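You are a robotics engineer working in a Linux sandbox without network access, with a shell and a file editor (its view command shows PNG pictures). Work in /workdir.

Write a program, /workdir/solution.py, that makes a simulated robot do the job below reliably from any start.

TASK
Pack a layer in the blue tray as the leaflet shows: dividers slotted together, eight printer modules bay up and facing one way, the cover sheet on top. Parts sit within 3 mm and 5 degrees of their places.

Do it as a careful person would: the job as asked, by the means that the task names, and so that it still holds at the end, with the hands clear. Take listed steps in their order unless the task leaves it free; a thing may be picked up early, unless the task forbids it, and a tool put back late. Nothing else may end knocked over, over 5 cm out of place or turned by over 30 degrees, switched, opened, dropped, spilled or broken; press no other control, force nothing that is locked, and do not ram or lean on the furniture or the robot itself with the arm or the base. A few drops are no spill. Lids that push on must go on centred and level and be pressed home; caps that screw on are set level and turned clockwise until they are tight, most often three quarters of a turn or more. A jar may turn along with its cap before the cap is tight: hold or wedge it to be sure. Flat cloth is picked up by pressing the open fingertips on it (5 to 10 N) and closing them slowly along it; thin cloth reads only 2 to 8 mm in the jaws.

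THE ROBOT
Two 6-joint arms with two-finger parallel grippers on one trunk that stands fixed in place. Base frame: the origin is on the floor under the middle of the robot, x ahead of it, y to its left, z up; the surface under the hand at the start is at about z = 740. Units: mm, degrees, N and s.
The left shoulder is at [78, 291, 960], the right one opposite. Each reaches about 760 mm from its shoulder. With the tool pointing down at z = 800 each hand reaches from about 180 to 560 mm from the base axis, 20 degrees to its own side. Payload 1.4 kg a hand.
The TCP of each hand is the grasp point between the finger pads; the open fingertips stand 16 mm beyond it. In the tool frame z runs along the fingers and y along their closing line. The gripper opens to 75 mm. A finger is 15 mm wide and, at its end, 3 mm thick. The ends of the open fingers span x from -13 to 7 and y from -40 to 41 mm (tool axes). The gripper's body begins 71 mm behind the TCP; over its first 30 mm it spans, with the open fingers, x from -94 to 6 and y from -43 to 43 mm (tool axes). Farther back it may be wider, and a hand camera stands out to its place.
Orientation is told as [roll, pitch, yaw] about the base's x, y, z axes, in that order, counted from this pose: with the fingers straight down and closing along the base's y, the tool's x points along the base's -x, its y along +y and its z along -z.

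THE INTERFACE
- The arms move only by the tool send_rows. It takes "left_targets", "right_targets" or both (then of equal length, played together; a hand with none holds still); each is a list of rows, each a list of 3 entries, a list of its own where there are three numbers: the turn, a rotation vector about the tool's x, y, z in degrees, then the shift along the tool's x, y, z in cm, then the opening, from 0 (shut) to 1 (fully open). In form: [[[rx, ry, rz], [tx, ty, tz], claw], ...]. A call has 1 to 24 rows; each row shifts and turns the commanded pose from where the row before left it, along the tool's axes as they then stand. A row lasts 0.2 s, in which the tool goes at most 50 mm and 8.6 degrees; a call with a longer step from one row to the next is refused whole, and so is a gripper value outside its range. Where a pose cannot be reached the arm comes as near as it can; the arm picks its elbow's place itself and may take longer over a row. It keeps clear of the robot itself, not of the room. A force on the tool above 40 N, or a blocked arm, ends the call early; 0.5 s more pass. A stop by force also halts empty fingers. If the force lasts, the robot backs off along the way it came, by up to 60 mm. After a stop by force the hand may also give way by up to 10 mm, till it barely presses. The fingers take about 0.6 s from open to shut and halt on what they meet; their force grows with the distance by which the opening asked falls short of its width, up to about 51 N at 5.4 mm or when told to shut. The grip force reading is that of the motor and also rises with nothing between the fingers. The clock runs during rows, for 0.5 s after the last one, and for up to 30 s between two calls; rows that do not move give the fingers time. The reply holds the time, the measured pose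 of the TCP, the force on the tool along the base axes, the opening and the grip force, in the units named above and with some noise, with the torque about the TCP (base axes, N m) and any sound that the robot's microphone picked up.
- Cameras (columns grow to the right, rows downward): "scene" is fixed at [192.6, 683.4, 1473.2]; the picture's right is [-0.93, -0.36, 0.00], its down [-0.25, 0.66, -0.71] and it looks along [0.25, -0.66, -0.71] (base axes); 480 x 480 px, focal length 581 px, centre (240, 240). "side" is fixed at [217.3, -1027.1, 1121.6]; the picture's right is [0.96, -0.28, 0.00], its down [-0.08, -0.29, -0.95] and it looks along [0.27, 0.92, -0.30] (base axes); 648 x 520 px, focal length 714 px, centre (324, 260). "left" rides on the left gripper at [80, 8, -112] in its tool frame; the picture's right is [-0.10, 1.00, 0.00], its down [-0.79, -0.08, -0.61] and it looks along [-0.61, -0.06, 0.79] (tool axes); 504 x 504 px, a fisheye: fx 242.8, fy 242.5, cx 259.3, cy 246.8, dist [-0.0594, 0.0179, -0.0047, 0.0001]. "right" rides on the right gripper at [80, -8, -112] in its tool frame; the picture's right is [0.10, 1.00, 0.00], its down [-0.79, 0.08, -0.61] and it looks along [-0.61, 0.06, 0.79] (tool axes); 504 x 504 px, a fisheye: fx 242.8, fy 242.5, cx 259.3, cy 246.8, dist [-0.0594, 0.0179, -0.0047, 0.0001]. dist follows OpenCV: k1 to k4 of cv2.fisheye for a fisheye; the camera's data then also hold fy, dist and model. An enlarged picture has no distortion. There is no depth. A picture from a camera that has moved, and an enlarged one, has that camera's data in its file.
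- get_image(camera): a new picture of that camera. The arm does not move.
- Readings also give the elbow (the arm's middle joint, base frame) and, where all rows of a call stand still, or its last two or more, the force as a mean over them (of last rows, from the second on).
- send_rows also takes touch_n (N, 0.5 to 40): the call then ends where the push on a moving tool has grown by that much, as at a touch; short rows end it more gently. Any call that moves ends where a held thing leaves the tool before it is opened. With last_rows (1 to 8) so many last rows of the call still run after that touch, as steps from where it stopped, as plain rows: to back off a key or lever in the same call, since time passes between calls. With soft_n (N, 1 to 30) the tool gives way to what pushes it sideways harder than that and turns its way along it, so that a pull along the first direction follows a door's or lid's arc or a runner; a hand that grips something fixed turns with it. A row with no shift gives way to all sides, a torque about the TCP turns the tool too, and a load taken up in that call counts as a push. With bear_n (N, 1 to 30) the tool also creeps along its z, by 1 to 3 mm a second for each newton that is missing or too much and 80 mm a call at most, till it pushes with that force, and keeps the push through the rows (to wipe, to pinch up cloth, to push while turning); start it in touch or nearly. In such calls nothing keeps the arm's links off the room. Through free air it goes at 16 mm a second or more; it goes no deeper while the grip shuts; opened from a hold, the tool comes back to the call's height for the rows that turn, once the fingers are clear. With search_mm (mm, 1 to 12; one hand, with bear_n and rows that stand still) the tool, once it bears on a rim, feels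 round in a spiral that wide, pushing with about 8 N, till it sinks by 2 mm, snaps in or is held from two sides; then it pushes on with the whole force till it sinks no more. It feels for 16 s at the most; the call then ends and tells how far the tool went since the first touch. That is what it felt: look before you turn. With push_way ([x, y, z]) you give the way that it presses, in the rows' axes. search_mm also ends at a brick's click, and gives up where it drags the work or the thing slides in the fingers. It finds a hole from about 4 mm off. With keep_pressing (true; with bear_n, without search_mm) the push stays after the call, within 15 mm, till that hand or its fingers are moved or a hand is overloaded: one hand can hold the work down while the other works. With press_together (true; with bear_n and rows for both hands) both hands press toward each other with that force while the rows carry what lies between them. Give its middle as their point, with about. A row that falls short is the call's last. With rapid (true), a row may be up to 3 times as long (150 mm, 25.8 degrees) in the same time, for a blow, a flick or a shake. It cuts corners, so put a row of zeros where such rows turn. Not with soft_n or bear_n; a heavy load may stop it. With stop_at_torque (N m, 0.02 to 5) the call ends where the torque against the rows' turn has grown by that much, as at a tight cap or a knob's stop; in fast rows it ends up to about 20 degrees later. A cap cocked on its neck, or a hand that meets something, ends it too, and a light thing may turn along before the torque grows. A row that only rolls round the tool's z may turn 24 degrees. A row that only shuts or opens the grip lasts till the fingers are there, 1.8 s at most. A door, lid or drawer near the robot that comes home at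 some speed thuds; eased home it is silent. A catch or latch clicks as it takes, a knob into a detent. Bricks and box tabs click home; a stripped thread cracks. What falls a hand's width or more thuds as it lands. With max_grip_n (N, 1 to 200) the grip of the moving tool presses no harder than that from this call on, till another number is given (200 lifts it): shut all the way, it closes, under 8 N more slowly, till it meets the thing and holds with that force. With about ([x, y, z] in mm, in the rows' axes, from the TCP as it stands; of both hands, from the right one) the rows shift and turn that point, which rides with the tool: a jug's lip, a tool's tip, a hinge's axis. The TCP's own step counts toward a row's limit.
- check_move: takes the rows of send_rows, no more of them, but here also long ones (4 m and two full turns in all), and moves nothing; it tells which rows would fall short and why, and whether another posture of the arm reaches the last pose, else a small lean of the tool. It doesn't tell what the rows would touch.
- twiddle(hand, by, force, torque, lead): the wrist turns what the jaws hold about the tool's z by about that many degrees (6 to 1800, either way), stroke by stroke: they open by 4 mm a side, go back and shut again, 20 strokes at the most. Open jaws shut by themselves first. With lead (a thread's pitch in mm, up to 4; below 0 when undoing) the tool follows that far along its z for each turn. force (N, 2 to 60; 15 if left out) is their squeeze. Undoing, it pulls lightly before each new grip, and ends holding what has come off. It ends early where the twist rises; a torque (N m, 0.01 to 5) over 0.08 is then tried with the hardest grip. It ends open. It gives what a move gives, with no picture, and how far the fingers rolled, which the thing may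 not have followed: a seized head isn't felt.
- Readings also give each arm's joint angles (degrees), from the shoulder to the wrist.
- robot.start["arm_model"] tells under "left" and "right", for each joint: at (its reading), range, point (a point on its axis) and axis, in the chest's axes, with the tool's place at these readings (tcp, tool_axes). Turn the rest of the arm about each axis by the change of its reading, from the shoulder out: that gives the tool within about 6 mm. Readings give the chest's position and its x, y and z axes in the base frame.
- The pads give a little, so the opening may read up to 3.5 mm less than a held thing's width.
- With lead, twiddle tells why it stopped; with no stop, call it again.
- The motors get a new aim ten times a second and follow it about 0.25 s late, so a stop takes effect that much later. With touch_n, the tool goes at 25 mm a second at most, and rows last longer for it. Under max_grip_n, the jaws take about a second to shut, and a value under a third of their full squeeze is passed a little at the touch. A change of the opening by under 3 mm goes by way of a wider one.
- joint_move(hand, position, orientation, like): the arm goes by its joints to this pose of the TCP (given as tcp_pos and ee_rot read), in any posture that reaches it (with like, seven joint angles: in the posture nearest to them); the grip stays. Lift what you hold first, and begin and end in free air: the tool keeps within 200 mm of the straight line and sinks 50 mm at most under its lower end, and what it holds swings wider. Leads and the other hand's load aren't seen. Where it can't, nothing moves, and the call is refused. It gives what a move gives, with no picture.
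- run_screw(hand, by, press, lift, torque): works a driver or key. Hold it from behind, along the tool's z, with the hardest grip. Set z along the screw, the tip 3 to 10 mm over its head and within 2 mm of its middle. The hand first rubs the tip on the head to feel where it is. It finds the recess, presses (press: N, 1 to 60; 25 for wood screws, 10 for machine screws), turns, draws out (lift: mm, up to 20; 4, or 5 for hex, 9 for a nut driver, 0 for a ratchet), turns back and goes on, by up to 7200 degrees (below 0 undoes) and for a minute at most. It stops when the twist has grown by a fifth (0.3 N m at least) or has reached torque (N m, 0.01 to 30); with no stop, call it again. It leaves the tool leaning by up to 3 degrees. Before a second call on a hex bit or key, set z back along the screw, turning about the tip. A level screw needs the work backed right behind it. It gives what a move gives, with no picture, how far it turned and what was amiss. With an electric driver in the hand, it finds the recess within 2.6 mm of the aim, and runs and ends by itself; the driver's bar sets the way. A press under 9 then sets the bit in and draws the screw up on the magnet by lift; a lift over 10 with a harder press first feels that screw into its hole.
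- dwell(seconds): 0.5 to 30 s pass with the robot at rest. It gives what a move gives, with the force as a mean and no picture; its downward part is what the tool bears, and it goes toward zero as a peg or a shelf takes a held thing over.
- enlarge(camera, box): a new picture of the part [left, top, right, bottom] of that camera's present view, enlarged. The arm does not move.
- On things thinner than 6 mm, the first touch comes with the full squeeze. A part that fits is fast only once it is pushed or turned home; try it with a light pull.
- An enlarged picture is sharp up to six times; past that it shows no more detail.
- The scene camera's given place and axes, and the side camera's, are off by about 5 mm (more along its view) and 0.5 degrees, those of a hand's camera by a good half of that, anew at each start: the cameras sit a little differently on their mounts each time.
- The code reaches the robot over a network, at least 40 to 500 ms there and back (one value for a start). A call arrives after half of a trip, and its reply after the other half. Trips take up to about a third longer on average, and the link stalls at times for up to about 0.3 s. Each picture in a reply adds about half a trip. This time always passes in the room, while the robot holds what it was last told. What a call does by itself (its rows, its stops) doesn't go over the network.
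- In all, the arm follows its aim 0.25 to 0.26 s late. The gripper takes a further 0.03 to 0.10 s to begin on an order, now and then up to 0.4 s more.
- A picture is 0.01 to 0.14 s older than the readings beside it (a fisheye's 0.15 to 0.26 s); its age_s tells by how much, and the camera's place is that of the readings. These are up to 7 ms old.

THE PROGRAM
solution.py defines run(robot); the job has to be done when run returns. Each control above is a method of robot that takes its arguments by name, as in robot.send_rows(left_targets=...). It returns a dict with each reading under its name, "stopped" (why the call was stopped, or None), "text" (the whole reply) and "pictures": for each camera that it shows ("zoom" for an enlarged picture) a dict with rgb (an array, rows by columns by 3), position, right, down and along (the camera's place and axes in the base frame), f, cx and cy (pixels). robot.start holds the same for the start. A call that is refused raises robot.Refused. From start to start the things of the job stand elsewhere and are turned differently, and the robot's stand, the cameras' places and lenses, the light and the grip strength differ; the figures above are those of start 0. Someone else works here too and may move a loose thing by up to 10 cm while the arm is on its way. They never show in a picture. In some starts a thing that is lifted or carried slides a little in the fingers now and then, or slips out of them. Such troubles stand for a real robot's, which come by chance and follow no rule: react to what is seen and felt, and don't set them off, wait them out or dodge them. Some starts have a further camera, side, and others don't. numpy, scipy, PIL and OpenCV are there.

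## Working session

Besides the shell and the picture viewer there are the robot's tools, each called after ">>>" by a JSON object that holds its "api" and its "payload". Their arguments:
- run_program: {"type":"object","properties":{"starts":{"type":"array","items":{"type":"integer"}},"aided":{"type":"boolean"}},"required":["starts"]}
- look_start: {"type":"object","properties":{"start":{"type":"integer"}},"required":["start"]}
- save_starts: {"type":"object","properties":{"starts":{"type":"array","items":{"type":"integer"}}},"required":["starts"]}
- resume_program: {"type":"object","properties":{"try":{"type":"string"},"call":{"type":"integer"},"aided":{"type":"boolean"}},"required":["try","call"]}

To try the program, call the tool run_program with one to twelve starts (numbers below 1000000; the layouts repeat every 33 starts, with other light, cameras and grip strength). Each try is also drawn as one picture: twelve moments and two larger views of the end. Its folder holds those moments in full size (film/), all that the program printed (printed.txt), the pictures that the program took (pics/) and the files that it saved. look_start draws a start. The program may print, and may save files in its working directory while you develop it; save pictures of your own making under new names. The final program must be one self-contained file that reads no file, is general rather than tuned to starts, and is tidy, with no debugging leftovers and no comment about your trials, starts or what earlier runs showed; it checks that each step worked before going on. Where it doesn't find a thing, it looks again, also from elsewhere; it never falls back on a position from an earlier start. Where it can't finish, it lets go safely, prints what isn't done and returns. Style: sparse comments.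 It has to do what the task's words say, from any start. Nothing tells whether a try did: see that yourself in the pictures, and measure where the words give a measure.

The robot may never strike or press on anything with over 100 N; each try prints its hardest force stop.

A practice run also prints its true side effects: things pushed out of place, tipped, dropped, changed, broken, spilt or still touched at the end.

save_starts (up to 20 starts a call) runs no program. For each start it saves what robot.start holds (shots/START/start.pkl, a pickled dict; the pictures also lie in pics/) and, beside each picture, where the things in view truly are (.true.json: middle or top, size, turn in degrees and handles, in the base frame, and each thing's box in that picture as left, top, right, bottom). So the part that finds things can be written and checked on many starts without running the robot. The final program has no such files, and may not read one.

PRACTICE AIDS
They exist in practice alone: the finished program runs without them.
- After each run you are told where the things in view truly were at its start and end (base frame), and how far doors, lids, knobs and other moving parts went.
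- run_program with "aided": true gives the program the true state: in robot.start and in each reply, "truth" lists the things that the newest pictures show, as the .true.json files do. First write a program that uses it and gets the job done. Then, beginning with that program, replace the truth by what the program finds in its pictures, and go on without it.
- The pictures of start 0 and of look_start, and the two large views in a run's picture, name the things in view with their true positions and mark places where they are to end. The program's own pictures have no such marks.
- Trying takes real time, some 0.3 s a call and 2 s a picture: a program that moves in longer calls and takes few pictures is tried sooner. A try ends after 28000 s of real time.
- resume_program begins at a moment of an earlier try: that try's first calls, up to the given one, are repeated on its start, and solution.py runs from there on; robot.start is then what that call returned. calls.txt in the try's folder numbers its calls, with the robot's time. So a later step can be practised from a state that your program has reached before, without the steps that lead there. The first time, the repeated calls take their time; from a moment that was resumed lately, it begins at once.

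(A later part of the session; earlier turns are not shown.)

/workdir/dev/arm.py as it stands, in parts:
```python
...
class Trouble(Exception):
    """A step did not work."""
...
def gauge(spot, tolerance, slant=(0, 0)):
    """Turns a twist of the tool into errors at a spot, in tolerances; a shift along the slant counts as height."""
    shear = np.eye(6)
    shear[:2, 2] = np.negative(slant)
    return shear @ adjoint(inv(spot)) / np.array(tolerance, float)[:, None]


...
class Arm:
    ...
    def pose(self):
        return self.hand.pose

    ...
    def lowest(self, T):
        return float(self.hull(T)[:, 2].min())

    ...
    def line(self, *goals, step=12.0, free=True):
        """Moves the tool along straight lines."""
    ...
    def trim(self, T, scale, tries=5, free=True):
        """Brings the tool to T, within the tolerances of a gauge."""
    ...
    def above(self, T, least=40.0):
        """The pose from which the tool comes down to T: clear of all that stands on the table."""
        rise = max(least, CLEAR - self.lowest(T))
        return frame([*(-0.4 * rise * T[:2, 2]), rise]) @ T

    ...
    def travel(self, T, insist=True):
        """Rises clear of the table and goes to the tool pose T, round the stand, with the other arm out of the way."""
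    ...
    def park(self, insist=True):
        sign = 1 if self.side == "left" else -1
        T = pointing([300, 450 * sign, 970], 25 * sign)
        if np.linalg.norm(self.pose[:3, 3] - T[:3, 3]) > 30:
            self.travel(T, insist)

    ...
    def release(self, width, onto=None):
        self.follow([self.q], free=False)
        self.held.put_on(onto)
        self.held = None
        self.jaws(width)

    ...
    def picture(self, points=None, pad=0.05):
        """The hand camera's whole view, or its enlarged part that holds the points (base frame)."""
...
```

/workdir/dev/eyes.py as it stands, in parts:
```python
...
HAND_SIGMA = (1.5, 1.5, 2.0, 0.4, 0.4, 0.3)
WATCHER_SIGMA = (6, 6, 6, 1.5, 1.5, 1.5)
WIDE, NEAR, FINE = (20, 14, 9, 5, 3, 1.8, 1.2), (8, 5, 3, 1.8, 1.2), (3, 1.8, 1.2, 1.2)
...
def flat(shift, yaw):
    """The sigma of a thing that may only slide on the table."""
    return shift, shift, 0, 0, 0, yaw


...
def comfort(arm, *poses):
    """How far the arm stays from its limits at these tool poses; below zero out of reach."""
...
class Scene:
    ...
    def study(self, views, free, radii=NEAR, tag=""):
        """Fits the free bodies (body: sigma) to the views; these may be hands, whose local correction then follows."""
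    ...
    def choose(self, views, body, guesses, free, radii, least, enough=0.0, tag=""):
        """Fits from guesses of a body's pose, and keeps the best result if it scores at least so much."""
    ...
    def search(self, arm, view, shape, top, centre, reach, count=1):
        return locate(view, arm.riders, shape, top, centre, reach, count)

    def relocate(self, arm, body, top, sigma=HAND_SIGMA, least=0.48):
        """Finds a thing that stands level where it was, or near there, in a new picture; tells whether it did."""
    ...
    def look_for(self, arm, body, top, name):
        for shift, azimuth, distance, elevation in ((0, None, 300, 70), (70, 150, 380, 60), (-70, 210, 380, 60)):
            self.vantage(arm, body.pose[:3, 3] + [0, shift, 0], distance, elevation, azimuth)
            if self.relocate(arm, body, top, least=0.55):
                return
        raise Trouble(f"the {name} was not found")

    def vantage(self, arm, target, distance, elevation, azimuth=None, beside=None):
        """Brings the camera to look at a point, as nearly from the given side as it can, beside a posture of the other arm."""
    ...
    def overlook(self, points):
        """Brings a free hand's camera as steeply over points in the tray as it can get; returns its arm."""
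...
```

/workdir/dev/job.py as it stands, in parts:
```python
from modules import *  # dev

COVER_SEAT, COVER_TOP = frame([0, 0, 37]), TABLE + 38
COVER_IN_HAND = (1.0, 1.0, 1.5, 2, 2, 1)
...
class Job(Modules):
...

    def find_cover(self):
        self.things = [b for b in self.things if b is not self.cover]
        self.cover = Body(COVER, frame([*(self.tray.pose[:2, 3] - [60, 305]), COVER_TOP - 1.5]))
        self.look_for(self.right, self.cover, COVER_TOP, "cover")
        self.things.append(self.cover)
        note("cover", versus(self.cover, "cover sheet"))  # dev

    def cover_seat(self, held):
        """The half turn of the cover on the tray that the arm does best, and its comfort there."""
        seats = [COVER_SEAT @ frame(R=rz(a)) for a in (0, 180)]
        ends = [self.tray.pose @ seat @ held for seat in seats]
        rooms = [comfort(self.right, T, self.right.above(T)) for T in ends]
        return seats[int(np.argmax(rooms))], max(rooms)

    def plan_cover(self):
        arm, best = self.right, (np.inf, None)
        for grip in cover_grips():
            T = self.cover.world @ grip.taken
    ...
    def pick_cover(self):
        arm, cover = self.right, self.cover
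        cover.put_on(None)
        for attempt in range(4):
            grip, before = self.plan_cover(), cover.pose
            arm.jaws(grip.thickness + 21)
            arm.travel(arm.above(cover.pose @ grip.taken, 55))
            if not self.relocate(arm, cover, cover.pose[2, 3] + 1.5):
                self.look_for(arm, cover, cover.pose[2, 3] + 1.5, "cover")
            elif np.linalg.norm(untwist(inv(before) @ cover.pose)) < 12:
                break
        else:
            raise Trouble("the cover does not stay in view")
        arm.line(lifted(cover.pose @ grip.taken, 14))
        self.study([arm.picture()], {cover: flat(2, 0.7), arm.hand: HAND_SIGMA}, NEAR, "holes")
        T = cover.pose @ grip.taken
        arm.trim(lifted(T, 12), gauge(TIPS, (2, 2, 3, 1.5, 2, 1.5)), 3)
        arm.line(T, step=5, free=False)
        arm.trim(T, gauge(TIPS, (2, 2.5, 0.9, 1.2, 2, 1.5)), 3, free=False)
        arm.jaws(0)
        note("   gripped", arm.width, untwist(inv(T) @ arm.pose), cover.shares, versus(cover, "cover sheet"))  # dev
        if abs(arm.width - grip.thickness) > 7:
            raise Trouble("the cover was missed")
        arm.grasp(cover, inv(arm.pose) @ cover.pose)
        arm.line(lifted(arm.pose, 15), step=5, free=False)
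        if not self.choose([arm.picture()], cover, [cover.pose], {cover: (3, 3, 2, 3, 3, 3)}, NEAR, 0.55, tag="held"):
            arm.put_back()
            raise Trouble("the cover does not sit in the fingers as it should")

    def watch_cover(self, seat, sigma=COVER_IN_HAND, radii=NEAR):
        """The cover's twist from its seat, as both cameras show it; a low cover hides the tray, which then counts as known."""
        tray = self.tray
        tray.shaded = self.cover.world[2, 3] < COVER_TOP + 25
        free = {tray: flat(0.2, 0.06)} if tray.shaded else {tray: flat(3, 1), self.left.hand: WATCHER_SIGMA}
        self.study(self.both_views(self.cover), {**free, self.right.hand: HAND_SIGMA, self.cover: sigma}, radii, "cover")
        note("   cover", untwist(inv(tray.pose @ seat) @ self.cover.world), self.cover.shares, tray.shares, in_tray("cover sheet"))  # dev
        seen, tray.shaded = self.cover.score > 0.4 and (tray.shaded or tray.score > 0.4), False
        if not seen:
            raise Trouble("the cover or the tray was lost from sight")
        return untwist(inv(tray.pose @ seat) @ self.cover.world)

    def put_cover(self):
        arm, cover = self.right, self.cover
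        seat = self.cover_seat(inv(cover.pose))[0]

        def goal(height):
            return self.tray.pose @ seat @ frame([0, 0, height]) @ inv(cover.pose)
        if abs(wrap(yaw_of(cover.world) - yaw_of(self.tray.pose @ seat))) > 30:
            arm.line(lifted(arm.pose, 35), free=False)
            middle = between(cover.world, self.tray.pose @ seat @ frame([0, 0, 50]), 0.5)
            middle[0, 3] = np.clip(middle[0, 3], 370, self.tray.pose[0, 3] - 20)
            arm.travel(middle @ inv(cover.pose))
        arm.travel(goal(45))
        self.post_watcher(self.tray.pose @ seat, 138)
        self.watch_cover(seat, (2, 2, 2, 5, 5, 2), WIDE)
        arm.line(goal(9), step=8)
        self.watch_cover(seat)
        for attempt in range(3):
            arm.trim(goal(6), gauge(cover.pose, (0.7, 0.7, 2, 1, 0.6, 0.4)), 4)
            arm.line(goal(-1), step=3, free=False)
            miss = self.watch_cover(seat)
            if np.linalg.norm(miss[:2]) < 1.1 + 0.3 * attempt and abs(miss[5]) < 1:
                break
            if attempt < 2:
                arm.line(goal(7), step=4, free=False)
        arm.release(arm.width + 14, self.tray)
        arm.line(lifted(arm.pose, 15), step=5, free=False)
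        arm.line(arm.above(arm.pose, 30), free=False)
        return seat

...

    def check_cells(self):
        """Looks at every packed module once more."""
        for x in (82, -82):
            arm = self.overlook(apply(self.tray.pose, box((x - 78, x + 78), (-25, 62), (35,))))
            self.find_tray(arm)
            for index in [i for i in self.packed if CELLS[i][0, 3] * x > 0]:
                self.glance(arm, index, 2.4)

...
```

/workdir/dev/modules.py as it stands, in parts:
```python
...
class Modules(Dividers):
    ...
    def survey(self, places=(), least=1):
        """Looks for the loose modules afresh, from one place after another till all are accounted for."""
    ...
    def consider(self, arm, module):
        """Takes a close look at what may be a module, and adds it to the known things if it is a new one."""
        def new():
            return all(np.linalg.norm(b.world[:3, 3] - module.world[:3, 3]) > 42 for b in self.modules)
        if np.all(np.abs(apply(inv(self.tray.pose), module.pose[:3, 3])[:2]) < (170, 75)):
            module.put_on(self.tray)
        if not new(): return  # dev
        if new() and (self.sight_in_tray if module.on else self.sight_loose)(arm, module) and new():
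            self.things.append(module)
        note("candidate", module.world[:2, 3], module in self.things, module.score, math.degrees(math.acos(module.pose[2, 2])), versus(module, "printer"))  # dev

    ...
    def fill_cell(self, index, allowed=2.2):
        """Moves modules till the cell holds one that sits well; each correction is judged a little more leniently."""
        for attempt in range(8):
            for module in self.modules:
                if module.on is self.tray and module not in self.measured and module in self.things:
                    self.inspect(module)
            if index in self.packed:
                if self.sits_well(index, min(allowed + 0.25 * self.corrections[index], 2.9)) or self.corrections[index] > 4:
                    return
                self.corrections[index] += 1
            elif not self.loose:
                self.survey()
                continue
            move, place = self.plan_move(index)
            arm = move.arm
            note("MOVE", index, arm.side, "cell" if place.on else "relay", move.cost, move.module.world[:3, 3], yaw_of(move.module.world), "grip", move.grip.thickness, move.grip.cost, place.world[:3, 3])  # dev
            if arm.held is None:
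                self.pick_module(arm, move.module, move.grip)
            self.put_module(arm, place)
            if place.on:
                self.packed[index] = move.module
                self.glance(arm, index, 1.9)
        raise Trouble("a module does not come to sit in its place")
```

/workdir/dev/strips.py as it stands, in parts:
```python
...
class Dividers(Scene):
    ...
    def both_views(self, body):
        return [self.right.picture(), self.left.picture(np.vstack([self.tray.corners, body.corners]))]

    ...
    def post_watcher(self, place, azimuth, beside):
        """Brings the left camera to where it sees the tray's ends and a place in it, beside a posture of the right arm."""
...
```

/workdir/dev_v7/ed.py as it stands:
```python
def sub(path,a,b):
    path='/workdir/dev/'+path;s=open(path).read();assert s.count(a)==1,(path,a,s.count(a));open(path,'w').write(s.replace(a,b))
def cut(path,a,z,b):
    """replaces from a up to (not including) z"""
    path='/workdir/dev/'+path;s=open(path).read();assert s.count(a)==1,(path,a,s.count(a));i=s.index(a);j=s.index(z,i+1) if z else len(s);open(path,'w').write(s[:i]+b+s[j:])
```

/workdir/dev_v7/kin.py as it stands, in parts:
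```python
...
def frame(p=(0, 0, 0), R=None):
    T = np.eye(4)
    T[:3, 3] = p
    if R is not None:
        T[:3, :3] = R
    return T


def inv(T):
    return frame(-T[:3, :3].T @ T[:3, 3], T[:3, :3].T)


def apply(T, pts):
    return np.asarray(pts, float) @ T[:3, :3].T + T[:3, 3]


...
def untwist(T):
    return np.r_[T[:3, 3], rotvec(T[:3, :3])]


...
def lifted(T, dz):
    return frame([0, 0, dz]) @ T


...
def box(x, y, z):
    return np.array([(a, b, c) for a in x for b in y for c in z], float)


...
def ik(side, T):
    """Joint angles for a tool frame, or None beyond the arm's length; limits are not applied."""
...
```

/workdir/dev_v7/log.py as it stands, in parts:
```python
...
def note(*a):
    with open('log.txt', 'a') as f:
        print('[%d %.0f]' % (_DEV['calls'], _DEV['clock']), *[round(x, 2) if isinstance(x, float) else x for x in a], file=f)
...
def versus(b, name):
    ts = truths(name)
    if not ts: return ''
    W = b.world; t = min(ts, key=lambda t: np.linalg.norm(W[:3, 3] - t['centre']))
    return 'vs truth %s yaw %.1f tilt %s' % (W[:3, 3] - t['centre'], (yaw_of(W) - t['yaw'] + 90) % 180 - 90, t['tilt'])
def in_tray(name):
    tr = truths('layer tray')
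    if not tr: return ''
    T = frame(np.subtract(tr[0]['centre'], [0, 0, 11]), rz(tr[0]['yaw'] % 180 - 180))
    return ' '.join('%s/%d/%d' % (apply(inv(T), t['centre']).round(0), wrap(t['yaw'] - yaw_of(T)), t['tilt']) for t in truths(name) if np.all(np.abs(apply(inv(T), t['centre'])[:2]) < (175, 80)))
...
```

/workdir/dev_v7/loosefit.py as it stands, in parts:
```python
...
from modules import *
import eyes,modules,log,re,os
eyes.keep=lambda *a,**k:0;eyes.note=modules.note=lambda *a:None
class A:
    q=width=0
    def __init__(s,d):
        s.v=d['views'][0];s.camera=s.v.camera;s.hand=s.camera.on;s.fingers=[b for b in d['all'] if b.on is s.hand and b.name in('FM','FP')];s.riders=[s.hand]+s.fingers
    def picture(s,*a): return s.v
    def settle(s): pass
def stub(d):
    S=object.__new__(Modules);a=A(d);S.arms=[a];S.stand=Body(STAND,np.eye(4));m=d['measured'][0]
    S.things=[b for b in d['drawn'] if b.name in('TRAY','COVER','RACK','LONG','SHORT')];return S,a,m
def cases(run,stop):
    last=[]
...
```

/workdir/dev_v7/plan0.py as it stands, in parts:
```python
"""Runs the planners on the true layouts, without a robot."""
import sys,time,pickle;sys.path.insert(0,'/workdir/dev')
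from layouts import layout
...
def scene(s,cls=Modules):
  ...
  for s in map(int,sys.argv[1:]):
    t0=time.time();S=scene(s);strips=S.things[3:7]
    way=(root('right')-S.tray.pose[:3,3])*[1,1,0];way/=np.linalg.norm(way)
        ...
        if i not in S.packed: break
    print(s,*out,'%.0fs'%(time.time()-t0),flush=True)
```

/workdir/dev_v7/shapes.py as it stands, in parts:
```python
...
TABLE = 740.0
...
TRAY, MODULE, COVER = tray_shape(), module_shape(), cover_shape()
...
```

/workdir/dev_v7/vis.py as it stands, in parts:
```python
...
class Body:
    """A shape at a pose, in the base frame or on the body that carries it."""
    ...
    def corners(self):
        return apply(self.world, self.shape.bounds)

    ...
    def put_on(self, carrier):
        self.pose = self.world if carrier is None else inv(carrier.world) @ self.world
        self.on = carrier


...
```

```bash
cd /workdir; cat > /tmp/e2.py <<'EOF'
import sys;sys.path.insert(0,'/workdir/dev')
from ed import *
sub('modules.py','''                self.survey()
                continue
''','''                self.survey()
''')
cut('modules.py','''        if np.all(np.abs(apply(inv(self.tray.pose), module.pose''','''        note("candidate"''','''
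        def within(x, y):
            return np.all(np.abs(apply(inv(self.tray.pose), module.pose[:3, 3])[:2]) < (x, y))
        if not new():
            return
        if within(195, 100) and self.relocate(arm, self.tray, TABLE + 22) and within(170, 75):
            module.put_on(self.tray)
        if (self.sight_in_tray if module.on else self.sight_loose)(arm, module) and new():
            self.things.append(module)
''')
cut('job.py','    def find_cover(self):','    def cover_seat','''    def find_cover(self):
        self.cover = Body(COVER, frame([*(self.tray.pose[:2, 3] - [60, 305]), COVER_TOP - 1.5]))
        self.look_for(self.right, self.cover, COVER_TOP, "cover")
        self.things.append(self.cover)
        note("cover", versus(self.cover, "cover sheet"))  # dev

    def find_fallen_cover(self):
        """Finds the cover again near where it left the fingers, at whatever height and slope."""
        arm, cover = self.right, self.cover
        self.vantage(arm, np.r_[cover.pose[:2, 3], TABLE + 20], 300, 70)
        view = arm.picture()
        guesses = [self.search(arm, view, COVER, TABLE + height, cover.pose[:2, 3], 150)[0][1] for height in (38, 20, 3)]
        if not self.choose([view], cover, guesses, {cover: (10, 10, 10, 5, 5, 3)}, WIDE, 0.5, 0.85, "fallen"):
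            raise Trouble("the cover was not found")
        self.things.append(cover)

''')
sub('job.py','''        cover.put_on(None)
        for attempt''','''        cover.put_on(None)
        if cover not in self.things:
            self.find_fallen_cover()
        for attempt''')
cut('job.py','    def watch_cover(self','    def check_cells','''    def watch_cover(self, seat, sigma=COVER_IN_HAND, radii=NEAR):
        """The cover's twist from its seat, as both cameras show it; of the tray it leaves the foot, as a check."""
        tray = self.tray
        tray.shaded = True
        self.study(self.both_views(self.cover), {tray: flat(0.2, 0.06), self.right.hand: HAND_SIGMA, self.cover: sigma}, radii, "cover")
        tray.shaded = False
        note("   cover", untwist(inv(tray.pose @ seat) @ self.cover.world), self.cover.shares, tray.shares, in_tray("cover sheet"))  # dev
        if self.cover.score < 0.4 or tray.shares[1] < 0.35:
            raise Trouble("the cover or the tray was lost from sight")
        return untwist(inv(tray.pose @ seat) @ self.cover.world)

    def put_cover(self):
        """Holds the cover aside while the left camera finds the tray, then lays it on."""
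        arm, cover = self.right, self.cover
        seat = self.cover_seat(inv(cover.pose))[0]

        def goal(height, aside=0):
            return self.tray.pose @ frame([aside, -0.15 * aside, height]) @ seat @ inv(cover.pose)
        arm.line(lifted(arm.pose, max(TABLE + 85 - arm.lowest(arm.pose), 1)), free=False)
        arm.travel(max((goal(50, aside) for aside in (260, 200, 140, 0)), key=lambda T: comfort(arm, T) > 5))
        self.post_watcher(self.tray.pose @ seat, 138, ik(arm.side, goal(20)))
        arm.travel(goal(45))
        self.watch_cover(seat, (2, 2, 2, 5, 5, 2), WIDE)
        arm.line(goal(9), step=8)
        for attempt in range(7):
            miss = self.watch_cover(seat)
            if np.linalg.norm(miss[:2]) < 0.8 + 0.2 * attempt and abs(miss[5]) < 0.8 and miss[2] < 3 + 0.3 * attempt:
                break
            if attempt > 2:
                arm.line(goal(6), step=4, free=False)
            arm.trim(goal(2), gauge(cover.pose, (0.6, 0.6, 1.0, 0.8, 0.4, 0.4)), 4, free=False)
        arm.release(arm.width + 14, self.tray)
        arm.line(lifted(arm.pose, 15), step=5, free=False)
        arm.line(arm.above(arm.pose, 30), free=False)
        return seat

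    def place_cover(self):
        if self.right.held is None:
            self.left.park(False)
            self.pick_cover()
        miss = self.watch_cover(self.put_cover(), (3, 3, 1, 1, 1, 2))
        if np.linalg.norm(miss[:2]) > 2.2 or abs(miss[2]) > 3 or np.linalg.norm(miss[3:]) > 2:
            raise Trouble("the cover does not sit in its place")

''')
EOF
python /tmp/e2.py; grep -n 'cover' dev/plan0.py; ls dev/*.py | tr '\n' ' '; sed -n 1,45p dev/x12.py
```

```text
13:    t=L('cover sheet')[0];S.cover=Body(COVER,frame(t['centre'],rz(t['yaw'])))
14:    S.things=[S.tray,S.rack,S.cover]+[Body(SHORT if i else LONG, frame([0, 45 - 30 * i, 16]), S.rack) for i in range(4)]
dev/arm.py dev/ba_mod.py dev/base0.py dev/base1.py dev/cellfit.py dev/coverfit.py dev/dbg.py dev/ed.py dev/eyes.py dev/find.py dev/fitmod.py dev/fstat.py dev/heldfit.py dev/job.py dev/k0.py dev/kin.py dev/kinerr.py dev/kinfit.py dev/layouts.py dev/lk.py dev/log.py dev/loosefit.py dev/mock.py dev/modules.py dev/mv.py dev/plan0.py dev/refine.py dev/shapes.py dev/stripfit.py dev/strips.py dev/survfit.py dev/t.py dev/vis.py dev/x1.py dev/x10.py dev/x11.py dev/x12.py dev/x13.py dev/x14.py dev/x16.py dev/x17.py dev/x18.py dev/x19.py dev/x20.py dev/x3.py dev/x4.py dev/x5.py dev/x6.py dev/x7.py dev/x8.py dev/x9.py def run(robot):
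    robot = Spy(robot)
    job = Job(robot); _DEV['cap'] = 520
    rng = np.random.default_rng(int(robot.start['left_tcp_pos'][0] * 10))
    meta = [(wall.angle, heading, tilt, lean, skew) for wall, heading, tilt in PINCHES if tilt > 0 for lean in (0, 15, 24, 31, 38, 44, 50) for skew in (0, 15, -15, 30, -30)]
    def what(g): return next((m for m, f in zip(meta, FAR_GRIPS) if f is g), 'plain')
    def attempt(move, place):
        arm, m, res = move.arm, move.module, 'ok'
        note('SCOOP', arm.side, what(move.grip), m.world[:3, 3], yaw_of(m.world))
        w = held = None
        try:
            job.pick_module(arm, m, move.grip)
            w, held = arm.width, (untwist(move.grip.held @ m.pose).round(0), round(m.score, 2))
            job.put_module(arm, place)
            job.vantage(arm, m.world[:3, 3], 260, 60)
            before = m.world; seen = job.sight_loose(arm, m); res = 'ok %s %.0f' % (seen, np.linalg.norm((m.world - before)[:3, 3]))
        except Trouble as t:
            res = 'FAIL %s w%.1f' % (t, arm.width); note('TROUBLE', res)
            job.recover()
            if arm.held: arm.put_back()
            job.vantage(arm, m.world[:3, 3], 260, 60); job.sight_loose(arm, m)
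        print(arm.side[0], what(move.grip), w, held, res)
        return res.startswith('ok')
    try:
        job.calibrate_arms(); job.survey((), 3)
        far = max(job.modules, key=lambda b: np.linalg.norm(b.pose[:2, 3] - [60, 300]))
        others = [b for b in job.modules if b is not far]
        save_state(job, 2)
        for k in range(3):
            groups = job.beginnings([far], RELAY_GRIPS) or job.beginnings([far], FAR_GRIPS)
            if not groups: print('no grip'); break
            cost, move, place = job.plan_relay(groups[0], job.endings(7)[:10])
            if move is None: print('no spot'); break
            if attempt(move, Body(None, place)): break
        for m in sorted(others, key=lambda b: -np.linalg.norm(b.pose[:2, 3] - [60, 300])):
            lean = rng.choice([31, 38, 44, 50])
            grips = [g for g, t in zip(FAR_GRIPS, meta) if t[3] == lean and t[2] >= 20 and abs(t[4]) < 20]
            moves = job.takings(m, m.world, [Move(rng.uniform(0, 10) + 8 * (g.thickness > 10), a, None, g) for a in job.arms for g in grips])
            place = level(m.world, TABLE + 16.5)
            moves = [v for v in moves[:30] if job.strain(v.arm, place @ v.grip.held, 15, job.around(m, False)) < 20]
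            if moves: attempt(moves[0], Body(None, place))
    except Exception: dev_crash()
```

```bash
cd /workdir; cat > /tmp/e3.py <<'EOF'
import sys;sys.path.insert(0,'/workdir/dev')
from ed import *
sub('job.py','arm.line(lifted(arm.pose, max(TABLE + 85 - arm.lowest(arm.pose), 1)), free=False)','arm.line(arm.above(arm.pose, max(TABLE + 85 - arm.lowest(arm.pose), 1)), free=False)')
sub('job.py','sigma=COVER_IN_HAND, radii=NEAR):','sigma=COVER_IN_HAND, hand=HAND_SIGMA, radii=NEAR):')
sub('job.py','self.right.hand: HAND_SIGMA, self.cover: sigma}','self.right.hand: hand, self.cover: sigma}')
sub('job.py','(2, 2, 2, 5, 5, 2), WIDE)','(2, 2, 2, 5, 5, 2), WATCHER_SIGMA, WIDE)')
sub('plan0.py','from modules import *','from job import *')
sub('plan0.py','S=scene(s);','S=scene(s,Job);')
sub('plan0.py',"    print(s,*out,","""    import eyes
    def fake(*a):
        if a[0]=='overlook': out.append('%s%.0f'%(a[1][0],a[2]))
    eyes.note=fake;out.append('|')
    for a in S.arms: a.travel=lambda *a:None
    try:
        for i in (0,3,7): S.overlook(S.packed[i].corners[1::2])
        for x in (82,-82): S.overlook(apply(S.tray.pose, box((x - 78, x + 78), (-25, 62), (35,))))
    except Exception as e: out.append('FAIL %s'%e)
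    g=S.plan_cover();seat=S.cover_seat(g.held)[0]
    out.append('cover %d %s'%(g.thickness,[round(comfort(S.right,S.tray.pose@frame([a,-.15*a,50])@seat@g.held)) for a in(260,200,140,0)]))
    print(s,*out,""")
EOF
python /tmp/e3.py; export OMP_NUM_THREADS=1 OPENBLAS_NUM_THREADS=1; (timeout 560 python dev/plan0.py $(seq 0 16) > /tmp/p1.txt 2>&1 &  timeout 560 python dev/plan0.py $(seq 17 32) > /tmp/p2.txt 2>&1; wait); cat /tmp/p1.txt /tmp/p2.txt | sed 's/ [0-9]*\/-*[0-9]*//g' | cut -c1-220
```

```text
0 pull 0 rCp2 rCl8 lCp3 lCp1 lrp0 rCp0 lrp1 rCp0 lCh13 lrp20^15 rCp0 | r71 r71 r70 r68 r69 cover 24 [29, 30, 30, 26] 9s
1 pull 0 rCp0 rCp3 lCp2 lCp1 lCp4 lCl12 lCp13 lrh14 lCp0 | r70 r69 r69 r70 r72 cover 24 [35, 34, 31, 21] 6s
2 pull 0 shove 24 rCp0 rCp2 rCp2 rCh9 lrp1 rCp0 lrp2 rCp0 rrh21^15 rCp0 rrh30^24 rCp0 | r70 r70 r70 r71 r71 cover 24 [32, 34, 36, 36] 16s
3 pull 36 rCp2 lrp0 rCp2 lCp11 lCp3 lrp0 rCp0 lrp2 rCp0 lCl19 lrp25 lCp1 | r68 l67 l69 r67 r50 cover 24 [19, 20, 19, 13] 7s
4 pull 0 rCp3 lCp4 lCp1 lCp0 rCp8 lCl10 lCl12 lrl19^24 lCp0 | r69 l69 l69 r68 l68 cover 24 [31, 31, 30, 23] 7s
5 pull 0 rCp2 lrp0 rCp1 lrp0 rCp1 lCp4 lrp0 rCp0 lrp1 rCp0 lrh6 rCp0 lCl12 | r69 r69 r70 r70 r70 cover 24 [23, 25, 25, 22] 11s
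6 pull 5 rCp2 rCp2 rCp3 lrp0 rCp2 rCp6 lrp0 rCp0 rrp8 rCp0 lrp30^28 rCp0 | r68 r68 r69 r70 r70 cover 24 [8, 14, 16, 17] 9s
7 pull 0 rCl9 lrp0 rCp1 lCp5 lCp15 lrp0 rCp0 lrp0 rCp0 lCl11 lrp10 rCp3 | r69 l67 l69 r70 r55 cover 24 [30, 29, 27, 18] 9s
8 pull 0 rCp0 rCp1 rCp4 lCp2 rCp8 rCh13 lCp7 lrh10 rCp1 | r71 l69 r70 r71 r68 cover 24 [29, 30, 31, 28] 7s
9 pull 0 rCp1 rCp1 rCl11 lCp6 lrp0 rCp0 lrp0 rCp0 lrp2 rCp0 lrp12 rCp1 | r69 r68 r70 r70 r70 cover 24 [23, 24, 24, 20] 10s
10 pull 0 rCp9 lrp0 rCp3 lrp0 rCp12 lCp10 lrp0 rCp0 lCp11 lrh8 lCp4 lrp32^38 lCp3 | r68 l55 r68 r67 r47 cover 24 [29, 28, 25, 11] 8s
11 pull 0 rCp0 rCp0 rCp2 rCh4 rCp9 lrp0 rCp0 rrp10 rCp1 lrp12 rCp0 | r70 r69 r70 r70 r70 cover 24 [25, 27, 29, 29] 10s
12 pull 0 rCp0 rCp0 rCp1 rCp3 rCp7 lrp0 rCp0 lrp2 rCp0 lrp21^24 rCp1 | r69 r69 r71 r70 r70 cover 24 [28, 29, 29, 24] 10s
13 pull 0 rCp2 lCp13 lCp4 lCp2 lrp0 rCp0 lCl11 rrl18^15 rCp0 lrp32^38 lCp0 | r71 r69 r70 r70 r72 cover 24 [31, 31, 31, 25] 10s
14 pull 0 shove 6 rCp0 lCp1 lCp0 lCp0 lCp3 lCp0 lrh5 rCp2 lrh6 rCp2 | r70 l71 r70 r71 l68 cover 24 [33, 35, 36, 28] 8s
15 pull 5 rCp2 rCp2 rCp2 rCp2 rCp3 lrp2 rCp0 lrp24^15 rCp0 lrp63^58 rCp1 | r71 r68 r69 r70 r70 cover 24 [15, 18, 19, 17] 9s
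16 pull 0 rCp0 rCp0 rCp1 rCp2 rCp1 rCp3 lrp0 rCp0 lCp9 | r69 r69 r70 r68 r68 cover 24 [25, 27, 29, 29] 7s
17 pull 30 rCp2 rCp2 rCp14 rCp14 lrp0 rCp0 lrp0 rCp0 lrp2 rCp0 lrp33^43 rCp0 | r69 r68 r69 r67 r67 cover 64 [-1, -1, -1, 13] 10s
18 pull 0 rCp1 rCp4 lCp3 lCp3 lCp10 lrp0 rCp0 lCp5 lCl14 | r70 r69 l69 r70 r70 cover 24 [35, 36, 34, 24] 6s
19 pull 0 rCp1 rCh6 rCh5 rCh6 lrp0 rCp0 lrp5 rCp0 rCh13 lrp41^44 rCp0 | r70 r69 r70 r68 r68 cover 24 [18, 22, 24, 26] 9s
20 pull 0 rCp0 rCp3 lCp2 lCp1 lrp0 rCp0 lrp0 rCp0 lrp2 rCp0 lrp5 lCp0 | r70 r69 r70 r70 r72 cover 24 [33, 33, 32, 25] 11s
21 pull 0 shove 41 shove 6 rCp0 lCp2 lCp1 lCp1 lCl11 lCl9 lrp0 rCp0 lrp2 lCp0 | r70 l71 r70 r71 r72 cover 24 [32, 34, 36, 28] 9s
22 pull 0 shove 18 rCp0 rCp1 rCh4 lCp1 rCp2 rCl11 lCp10 lrp1 lCp0 | r70 l70 l70 r71 r71 cover 24 [27, 30, 32, 33] 8s
23 pull 0 rCp3 rCh6 lCp4 lCp1 rCh9 lrp0 rCp0 lCp2 lCp3 | r71 r71 r70 r67 r64 cover 24 [25, 27, 28, 26] 7s
24 pull 0 rCp0 rCh7 lCp2 lCp0 rCl8 lCl11 lCh10 lrp9 lCp0 | r70 l71 r70 r68 r72 cover 24 [30, 31, 31, 26] 7s
25 pull 0 rCp0 rCp1 rCp2 rCh3 rCp2 rCh9 lrp0 rCp0 lCl10 | r70 r70 r70 r71 r71 cover 24 [28, 30, 32, 32] 7s
26 pull 0 rCp3 lCp7 lCp2 lCp0 rCp9 lCl10 lCh10 lrh14 lCp0 | r69 l69 l69 r68 l68 cover 24 [29, 29, 29, 23] 6s
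27 pull 0 rCp0 rCp1 rCp1 rCp4 rCp2 rCl8 lrp3 rCp0 lrp39^44 rCp0 | r69 r69 r69 r70 r70 cover 24 [23, 25, 26, 23] 8s
28 pull 0 rCp2 rCp5 rCl13 lCp5 lrp0 rCp0 lrp0 rCp0 lrh10 rCp0 lrp10 rCp1 | r69 r68 l69 r70 r61 cover 24 [24, 24, 24, 18] 9s
29 pull 0 rCp1 rCp5 lCp14 lCp3 rCp3 rCh10 lrp3 rCp0 lrl10 rCp0 | r69 l69 r70 r65 r64 cover 24 [20, 22, 24, 23] 8s
30 pull 0 rCp12 lrp0 rCp2 lCp11 lCp3 rCl8 lrp0 rCp0 lCp10 lrp29^34 lCp1 | r70 r68 l69 r70 r50 cover 24 [22, 22, 21, 14] 7s
31 pull 0 shove 12 rCh3 rCh3 rCh4 lCp2 lrp0 rCp0 lrp0 rCp0 lCp12 lrp7 rCp0 | r70 r70 r70 r71 r71 cover 24 [29, 32, 34, 34] 11s
32 pull 0 rCp2 lCp7 lCp3 lCp10 rCp5 lCl11 lCl10 lCh11 | r69 l69 l69 r72 l68 cover 24 [32, 30, 28, 17] 4s
```

```bash
cd /workdir; ls; ls dev; wc -l dev/kin.py dev/vis.py dev/shapes.py dev/find.py dev/arm.py dev/eyes.py dev/strips.py dev/modules.py dev/job.py dev/log.py; cat build.py
```

```text
build.py
dev
dev_old
dev_v2
dev_v3
dev_v4
dev_v5
dev_v6
dev_v7
layouts.png
lg
m.png
m19_107.png
m19_120.png
m19_99.png
m2.png
m3.png
mont.py
pics
runs
shots
solution.py
solution_run020.py
solution_run032.py
start0
tr
truth.txt
truthtab.py
arm.py
ba_mod.py
base0.py
base1.py
cellfit.py
coverfit.py
dbg.py
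ed.py
eyes.py
find.py
fitmod.py
fstat.py
heldfit.py
idx.pkl
job.py
k0.py
kin.py
kinerr.pkl
kinerr.py
kinfit.py
layouts.py
lk.py
log.py
loosefit.py
mock.py
modposes.pkl
modules.py
mv.py
pairs.pkl
plan0.py
refine.py
shapes.py
stripfit.py
strips.py
survfit.py
t.py
th.pkl
vis.py
x1.py
x10.py
x11.py
x12.py
x13.py
x14.py
x16.py
x17.py
x18.py
x19.py
x20.py
x3.py
x4.py
x5.py
x6.py
x7.py
x8.py
x9.py
   201 dev/kin.py
   267 dev/vis.py
    86 dev/shapes.py
    74 dev/find.py
   375 dev/arm.py
   200 dev/eyes.py
   254 dev/strips.py
   456 dev/modules.py
   207 dev/job.py
    92 dev/log.py
  2212 total
"""python build.py [final] [state=path] [extra=file]"""
import sys,re,base64
final='final' in sys.argv;opt=dict(a.split('=') for a in sys.argv[1:] if '=' in a)
out=[] if final else [open('dev/log.py').read()]
if 'state' in opt: out.append('_STATE = %r\n'%base64.b64encode(open(opt['state'],'rb').read()))
for p in ['kin','vis','shapes','arm','find','eyes','strips','modules','job']+([opt['extra']] if 'extra' in opt else []):
    L=[]
    for l in open(f'dev/{p}.py').read().split('\n'):
        if l.endswith('# dev') and (final or re.match(r'from \w+ import \*',l)): continue
        if l.endswith('  # final'):
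            if not final: continue
            l=l[:-9]
        L.append(l)
    out.append('\n'.join(L).strip('\n')+'\n')
open('solution.py','w').write('\n\n'.join(out))
```

```bash
cd /workdir; cat dev/job.py
```

```text
from modules import *  # dev

COVER_SEAT, COVER_TOP = frame([0, 0, 37]), TABLE + 38
COVER_IN_HAND = (1.0, 1.0, 1.5, 2, 2, 1)


def cover_grips():
    """Pinches of the bridge between the holes, or else of the strip between a hole and a long edge."""
    spots = [(0, 0, 90, 24, 0)] + [(x, y, 0, 64, 12) for x in (-24, 24) for y in (-44, 44)]
    grips = []
    for (x, y, yaw, width, cost), flip, tilt in itertools.product(spots, (0, 180), range(0, 36, 5)):
        tool = frame([x, y, 0], rz(yaw + flip)) @ pinch([0.11 * tilt - 2, 0, -2.8 - 0.075 * tilt], 0, tilt)
        grips.append(Grip(tool, tool, width, cost + 0.3 * abs(tilt - 20)))
    return grips


class Job(Modules):
    """The whole job: each step is tried again, after a new look, when it runs into trouble."""

    def __init__(self, robot):
        super().__init__(robot)
        self.cover = None

    def find_cover(self):
        self.cover = Body(COVER, frame([*(self.tray.pose[:2, 3] - [60, 305]), COVER_TOP - 1.5]))
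        self.look_for(self.right, self.cover, COVER_TOP, "cover")
        self.things.append(self.cover)
        note("cover", versus(self.cover, "cover sheet"))  # dev

    def find_fallen_cover(self):
        """Finds the cover again near where it left the fingers, at whatever height and slope."""
        arm, cover = self.right, self.cover
        self.vantage(arm, np.r_[cover.pose[:2, 3], TABLE + 20], 300, 70)
        view = arm.picture()
        guesses = [self.search(arm, view, COVER, TABLE + height, cover.pose[:2, 3], 150)[0][1] for height in (38, 20, 3)]
        if not self.choose([view], cover, guesses, {cover: (10, 10, 10, 5, 5, 3)}, WIDE, 0.5, 0.85, "fallen"):
            raise Trouble("the cover was not found")
        self.things.append(cover)

    def cover_seat(self, held):
        """The half turn of the cover on the tray that the arm does best, and its comfort there."""
        seats = [COVER_SEAT @ frame(R=rz(a)) for a in (0, 180)]
        ends = [self.tray.pose @ seat @ held for seat in seats]
        rooms = [comfort(self.right, T, self.right.above(T)) for T in ends]
        return seats[int(np.argmax(rooms))], max(rooms)

    def plan_cover(self):
        arm, best = self.right, (np.inf, None)
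        for grip in cover_grips():
            T = self.cover.world @ grip.taken
            room = min(comfort(arm, T, arm.above(T)), self.cover_seat(grip.held)[1])
            cost = grip.cost + 2 * max(12 - room, 0)
            if room > 3.5 and cost < best[0]:
                best = cost, grip
        if best[1] is None:
            raise Trouble("the cover is out of reach")
        return best[1]

    def pick_cover(self):
        arm, cover = self.right, self.cover
        cover.put_on(None)
        if cover not in self.things:
            self.find_fallen_cover()
        for attempt in range(4):
            grip, before = self.plan_cover(), cover.pose
            arm.jaws(grip.thickness + 21)
            arm.travel(arm.above(cover.pose @ grip.taken, 55))
            if not self.relocate(arm, cover, cover.pose[2, 3] + 1.5):
                self.look_for(arm, cover, cover.pose[2, 3] + 1.5, "cover")
            elif np.linalg.norm(untwist(inv(before) @ cover.pose)) < 12:
                break
        else:
            raise Trouble("the cover does not stay in view")
        arm.line(lifted(cover.pose @ grip.taken, 14))
        self.study([arm.picture()], {cover: flat(2, 0.7), arm.hand: HAND_SIGMA}, NEAR, "holes")
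        T = cover.pose @ grip.taken
        arm.trim(lifted(T, 12), gauge(TIPS, (2, 2, 3, 1.5, 2, 1.5)), 3)
        arm.line(T, step=5, free=False)
        arm.trim(T, gauge(TIPS, (2, 2.5, 0.9, 1.2, 2, 1.5)), 3, free=False)
        arm.jaws(0)
        note("   gripped", arm.width, untwist(inv(T) @ arm.pose), cover.shares, versus(cover, "cover sheet"))  # dev
        if abs(arm.width - grip.thickness) > 7:
            raise Trouble("the cover was missed")
        arm.grasp(cover, inv(arm.pose) @ cover.pose)
        arm.line(lifted(arm.pose, 15), step=5, free=False)
        if not self.choose([arm.picture()], cover, [cover.pose], {cover: (3, 3, 2, 3, 3, 3)}, NEAR, 0.55, tag="held"):
            arm.put_back()
            raise Trouble("the cover does not sit in the fingers as it should")

    def watch_cover(self, seat, sigma=COVER_IN_HAND, hand=HAND_SIGMA, radii=NEAR):
        """The cover's twist from its seat, as both cameras show it; of the tray it leaves the foot, as a check."""
        tray = self.tray
        tray.shaded = True
        self.study(self.both_views(self.cover), {tray: flat(0.2, 0.06), self.right.hand: hand, self.cover: sigma}, radii, "cover")
        tray.shaded = False
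        note("   cover", untwist(inv(tray.pose @ seat) @ self.cover.world), self.cover.shares, tray.shares, in_tray("cover sheet"))  # dev
        if self.cover.score < 0.4 or tray.shares[1] < 0.35:
            raise Trouble("the cover or the tray was lost from sight")
        return untwist(inv(tray.pose @ seat) @ self.cover.world)

    def put_cover(self):
        """Holds the cover aside while the left camera finds the tray, then lays it on."""
        arm, cover = self.right, self.cover
        seat = self.cover_seat(inv(cover.pose))[0]

        def goal(height, aside=0):
            return self.tray.pose @ frame([aside, -0.15 * aside, height]) @ seat @ inv(cover.pose)
        arm.line(arm.above(arm.pose, max(TABLE + 85 - arm.lowest(arm.pose), 1)), free=False)
        arm.travel(max((goal(50, aside) for aside in (260, 200, 140, 0)), key=lambda T: comfort(arm, T) > 5))
        self.post_watcher(self.tray.pose @ seat, 138, ik(arm.side, goal(20)))
        arm.travel(goal(45))
        self.watch_cover(seat, (2, 2, 2, 5, 5, 2), WATCHER_SIGMA, WIDE)
        arm.line(goal(9), step=8)
        for attempt in range(7):
            miss = self.watch_cover(seat)
            if np.linalg.norm(miss[:2]) < 0.8 + 0.2 * attempt and abs(miss[5]) < 0.8 and miss[2] < 3 + 0.3 * attempt:
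                break
            if attempt > 2:
                arm.line(goal(6), step=4, free=False)
            arm.trim(goal(2), gauge(cover.pose, (0.6, 0.6, 1.0, 0.8, 0.4, 0.4)), 4, free=False)
        arm.release(arm.width + 14, self.tray)
        arm.line(lifted(arm.pose, 15), step=5, free=False)
        arm.line(arm.above(arm.pose, 30), free=False)
        return seat

    def place_cover(self):
        if self.right.held is None:
            self.left.park(False)
            self.pick_cover()
        miss = self.watch_cover(self.put_cover(), (3, 3, 1, 1, 1, 2))
        if np.linalg.norm(miss[:2]) > 2.2 or abs(miss[2]) > 3 or np.linalg.norm(miss[3:]) > 2:
            raise Trouble("the cover does not sit in its place")

    def check_cells(self):
        """Looks at every packed module once more."""
        for x in (82, -82):
            arm = self.overlook(apply(self.tray.pose, box((x - 78, x + 78), (-25, 62), (35,))))
            self.find_tray(arm)
            for index in [i for i in self.packed if CELLS[i][0, 3] * x > 0]:
                self.glance(arm, index, 2.4)

    def recover(self):
        """Frees the arms after a trouble, and looks for what has left the fingers."""
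        for arm in self.arms:
            if not arm.synced:
                arm.sync()
            lost = arm.held if arm.width < 0.7 else None
            if lost:
                arm.release(20)
                self.things.remove(lost)
            elif arm.held is None and arm.claw == 0:
                arm.jaws(arm.width + 12)
            arm.rise()
            if lost and lost.shape is MODULE:
                self.survey([lost.pose[:2, 3]])

    def persist(self, step, *args):
        for attempt in range(8):
            try:
                if attempt:
                    self.recover()
                return step(*args)
            except (Trouble, self.robot.Refused) as trouble:
                reason = str(trouble)
                note("TROUBLE", step.__name__, args, reason)  # dev
                dev_trouble(reason)  # dev
        raise Trouble(reason)

    def withdraw(self):
        """Puts back whatever is held where it was taken, and brings the arms clear."""
        for arm in self.arms:
            if arm.held:
                arm.put_back()
            arm.rise()
        for arm in self.arms:
            arm.park(False)


def run(robot):
    robot = Spy(robot)  # dev
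    job = Job(robot)  # final
    job, first = dev_begin(robot)  # dev
    steps = [("finding the tray", job.calibrate_arms), ("finding the modules", job.survey, (), 3),
             ("finding the cover", job.find_cover), ("finding the dividers", job.find_rack), ("reaching the tray", job.draw_tray)]
    steps += [(f"divider {i + 1}", job.place_divider, i) for i in range(len(SEATS))]
    steps += [(f"module {i + 1}", job.fill_cell, i) for i in range(len(CELLS))]
    steps += [("checking the modules", job.check_cells)]
    steps += [(f"checking module {i + 1}", job.fill_cell, i, 2.7) for i in range(len(CELLS))]
    steps += [("the cover", job.place_cover)]
    for i, (name, *step) in enumerate(steps):
        if i < first or dev_skip(job, i): continue  # dev
        note("STEP", name); save_state(job, i)  # dev
        try:
            job.persist(*step)
        except Trouble as trouble:
            print(f"Not done ({trouble}):", ", ".join(name for name, *_ in steps[i:]))
            break
        except Exception: dev_crash(); break  # dev
    for index in job.packed:
        if not job.sits_well(index):
            print(f"Not done: module {index + 1} sits off its place.")
    _DEV["cap"] = 1e9  # dev
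    try:
        job.persist(job.withdraw)
    except Trouble as trouble:
        print(f"The arms could not be brought clear ({trouble}).")
    dev_end()  # dev
```

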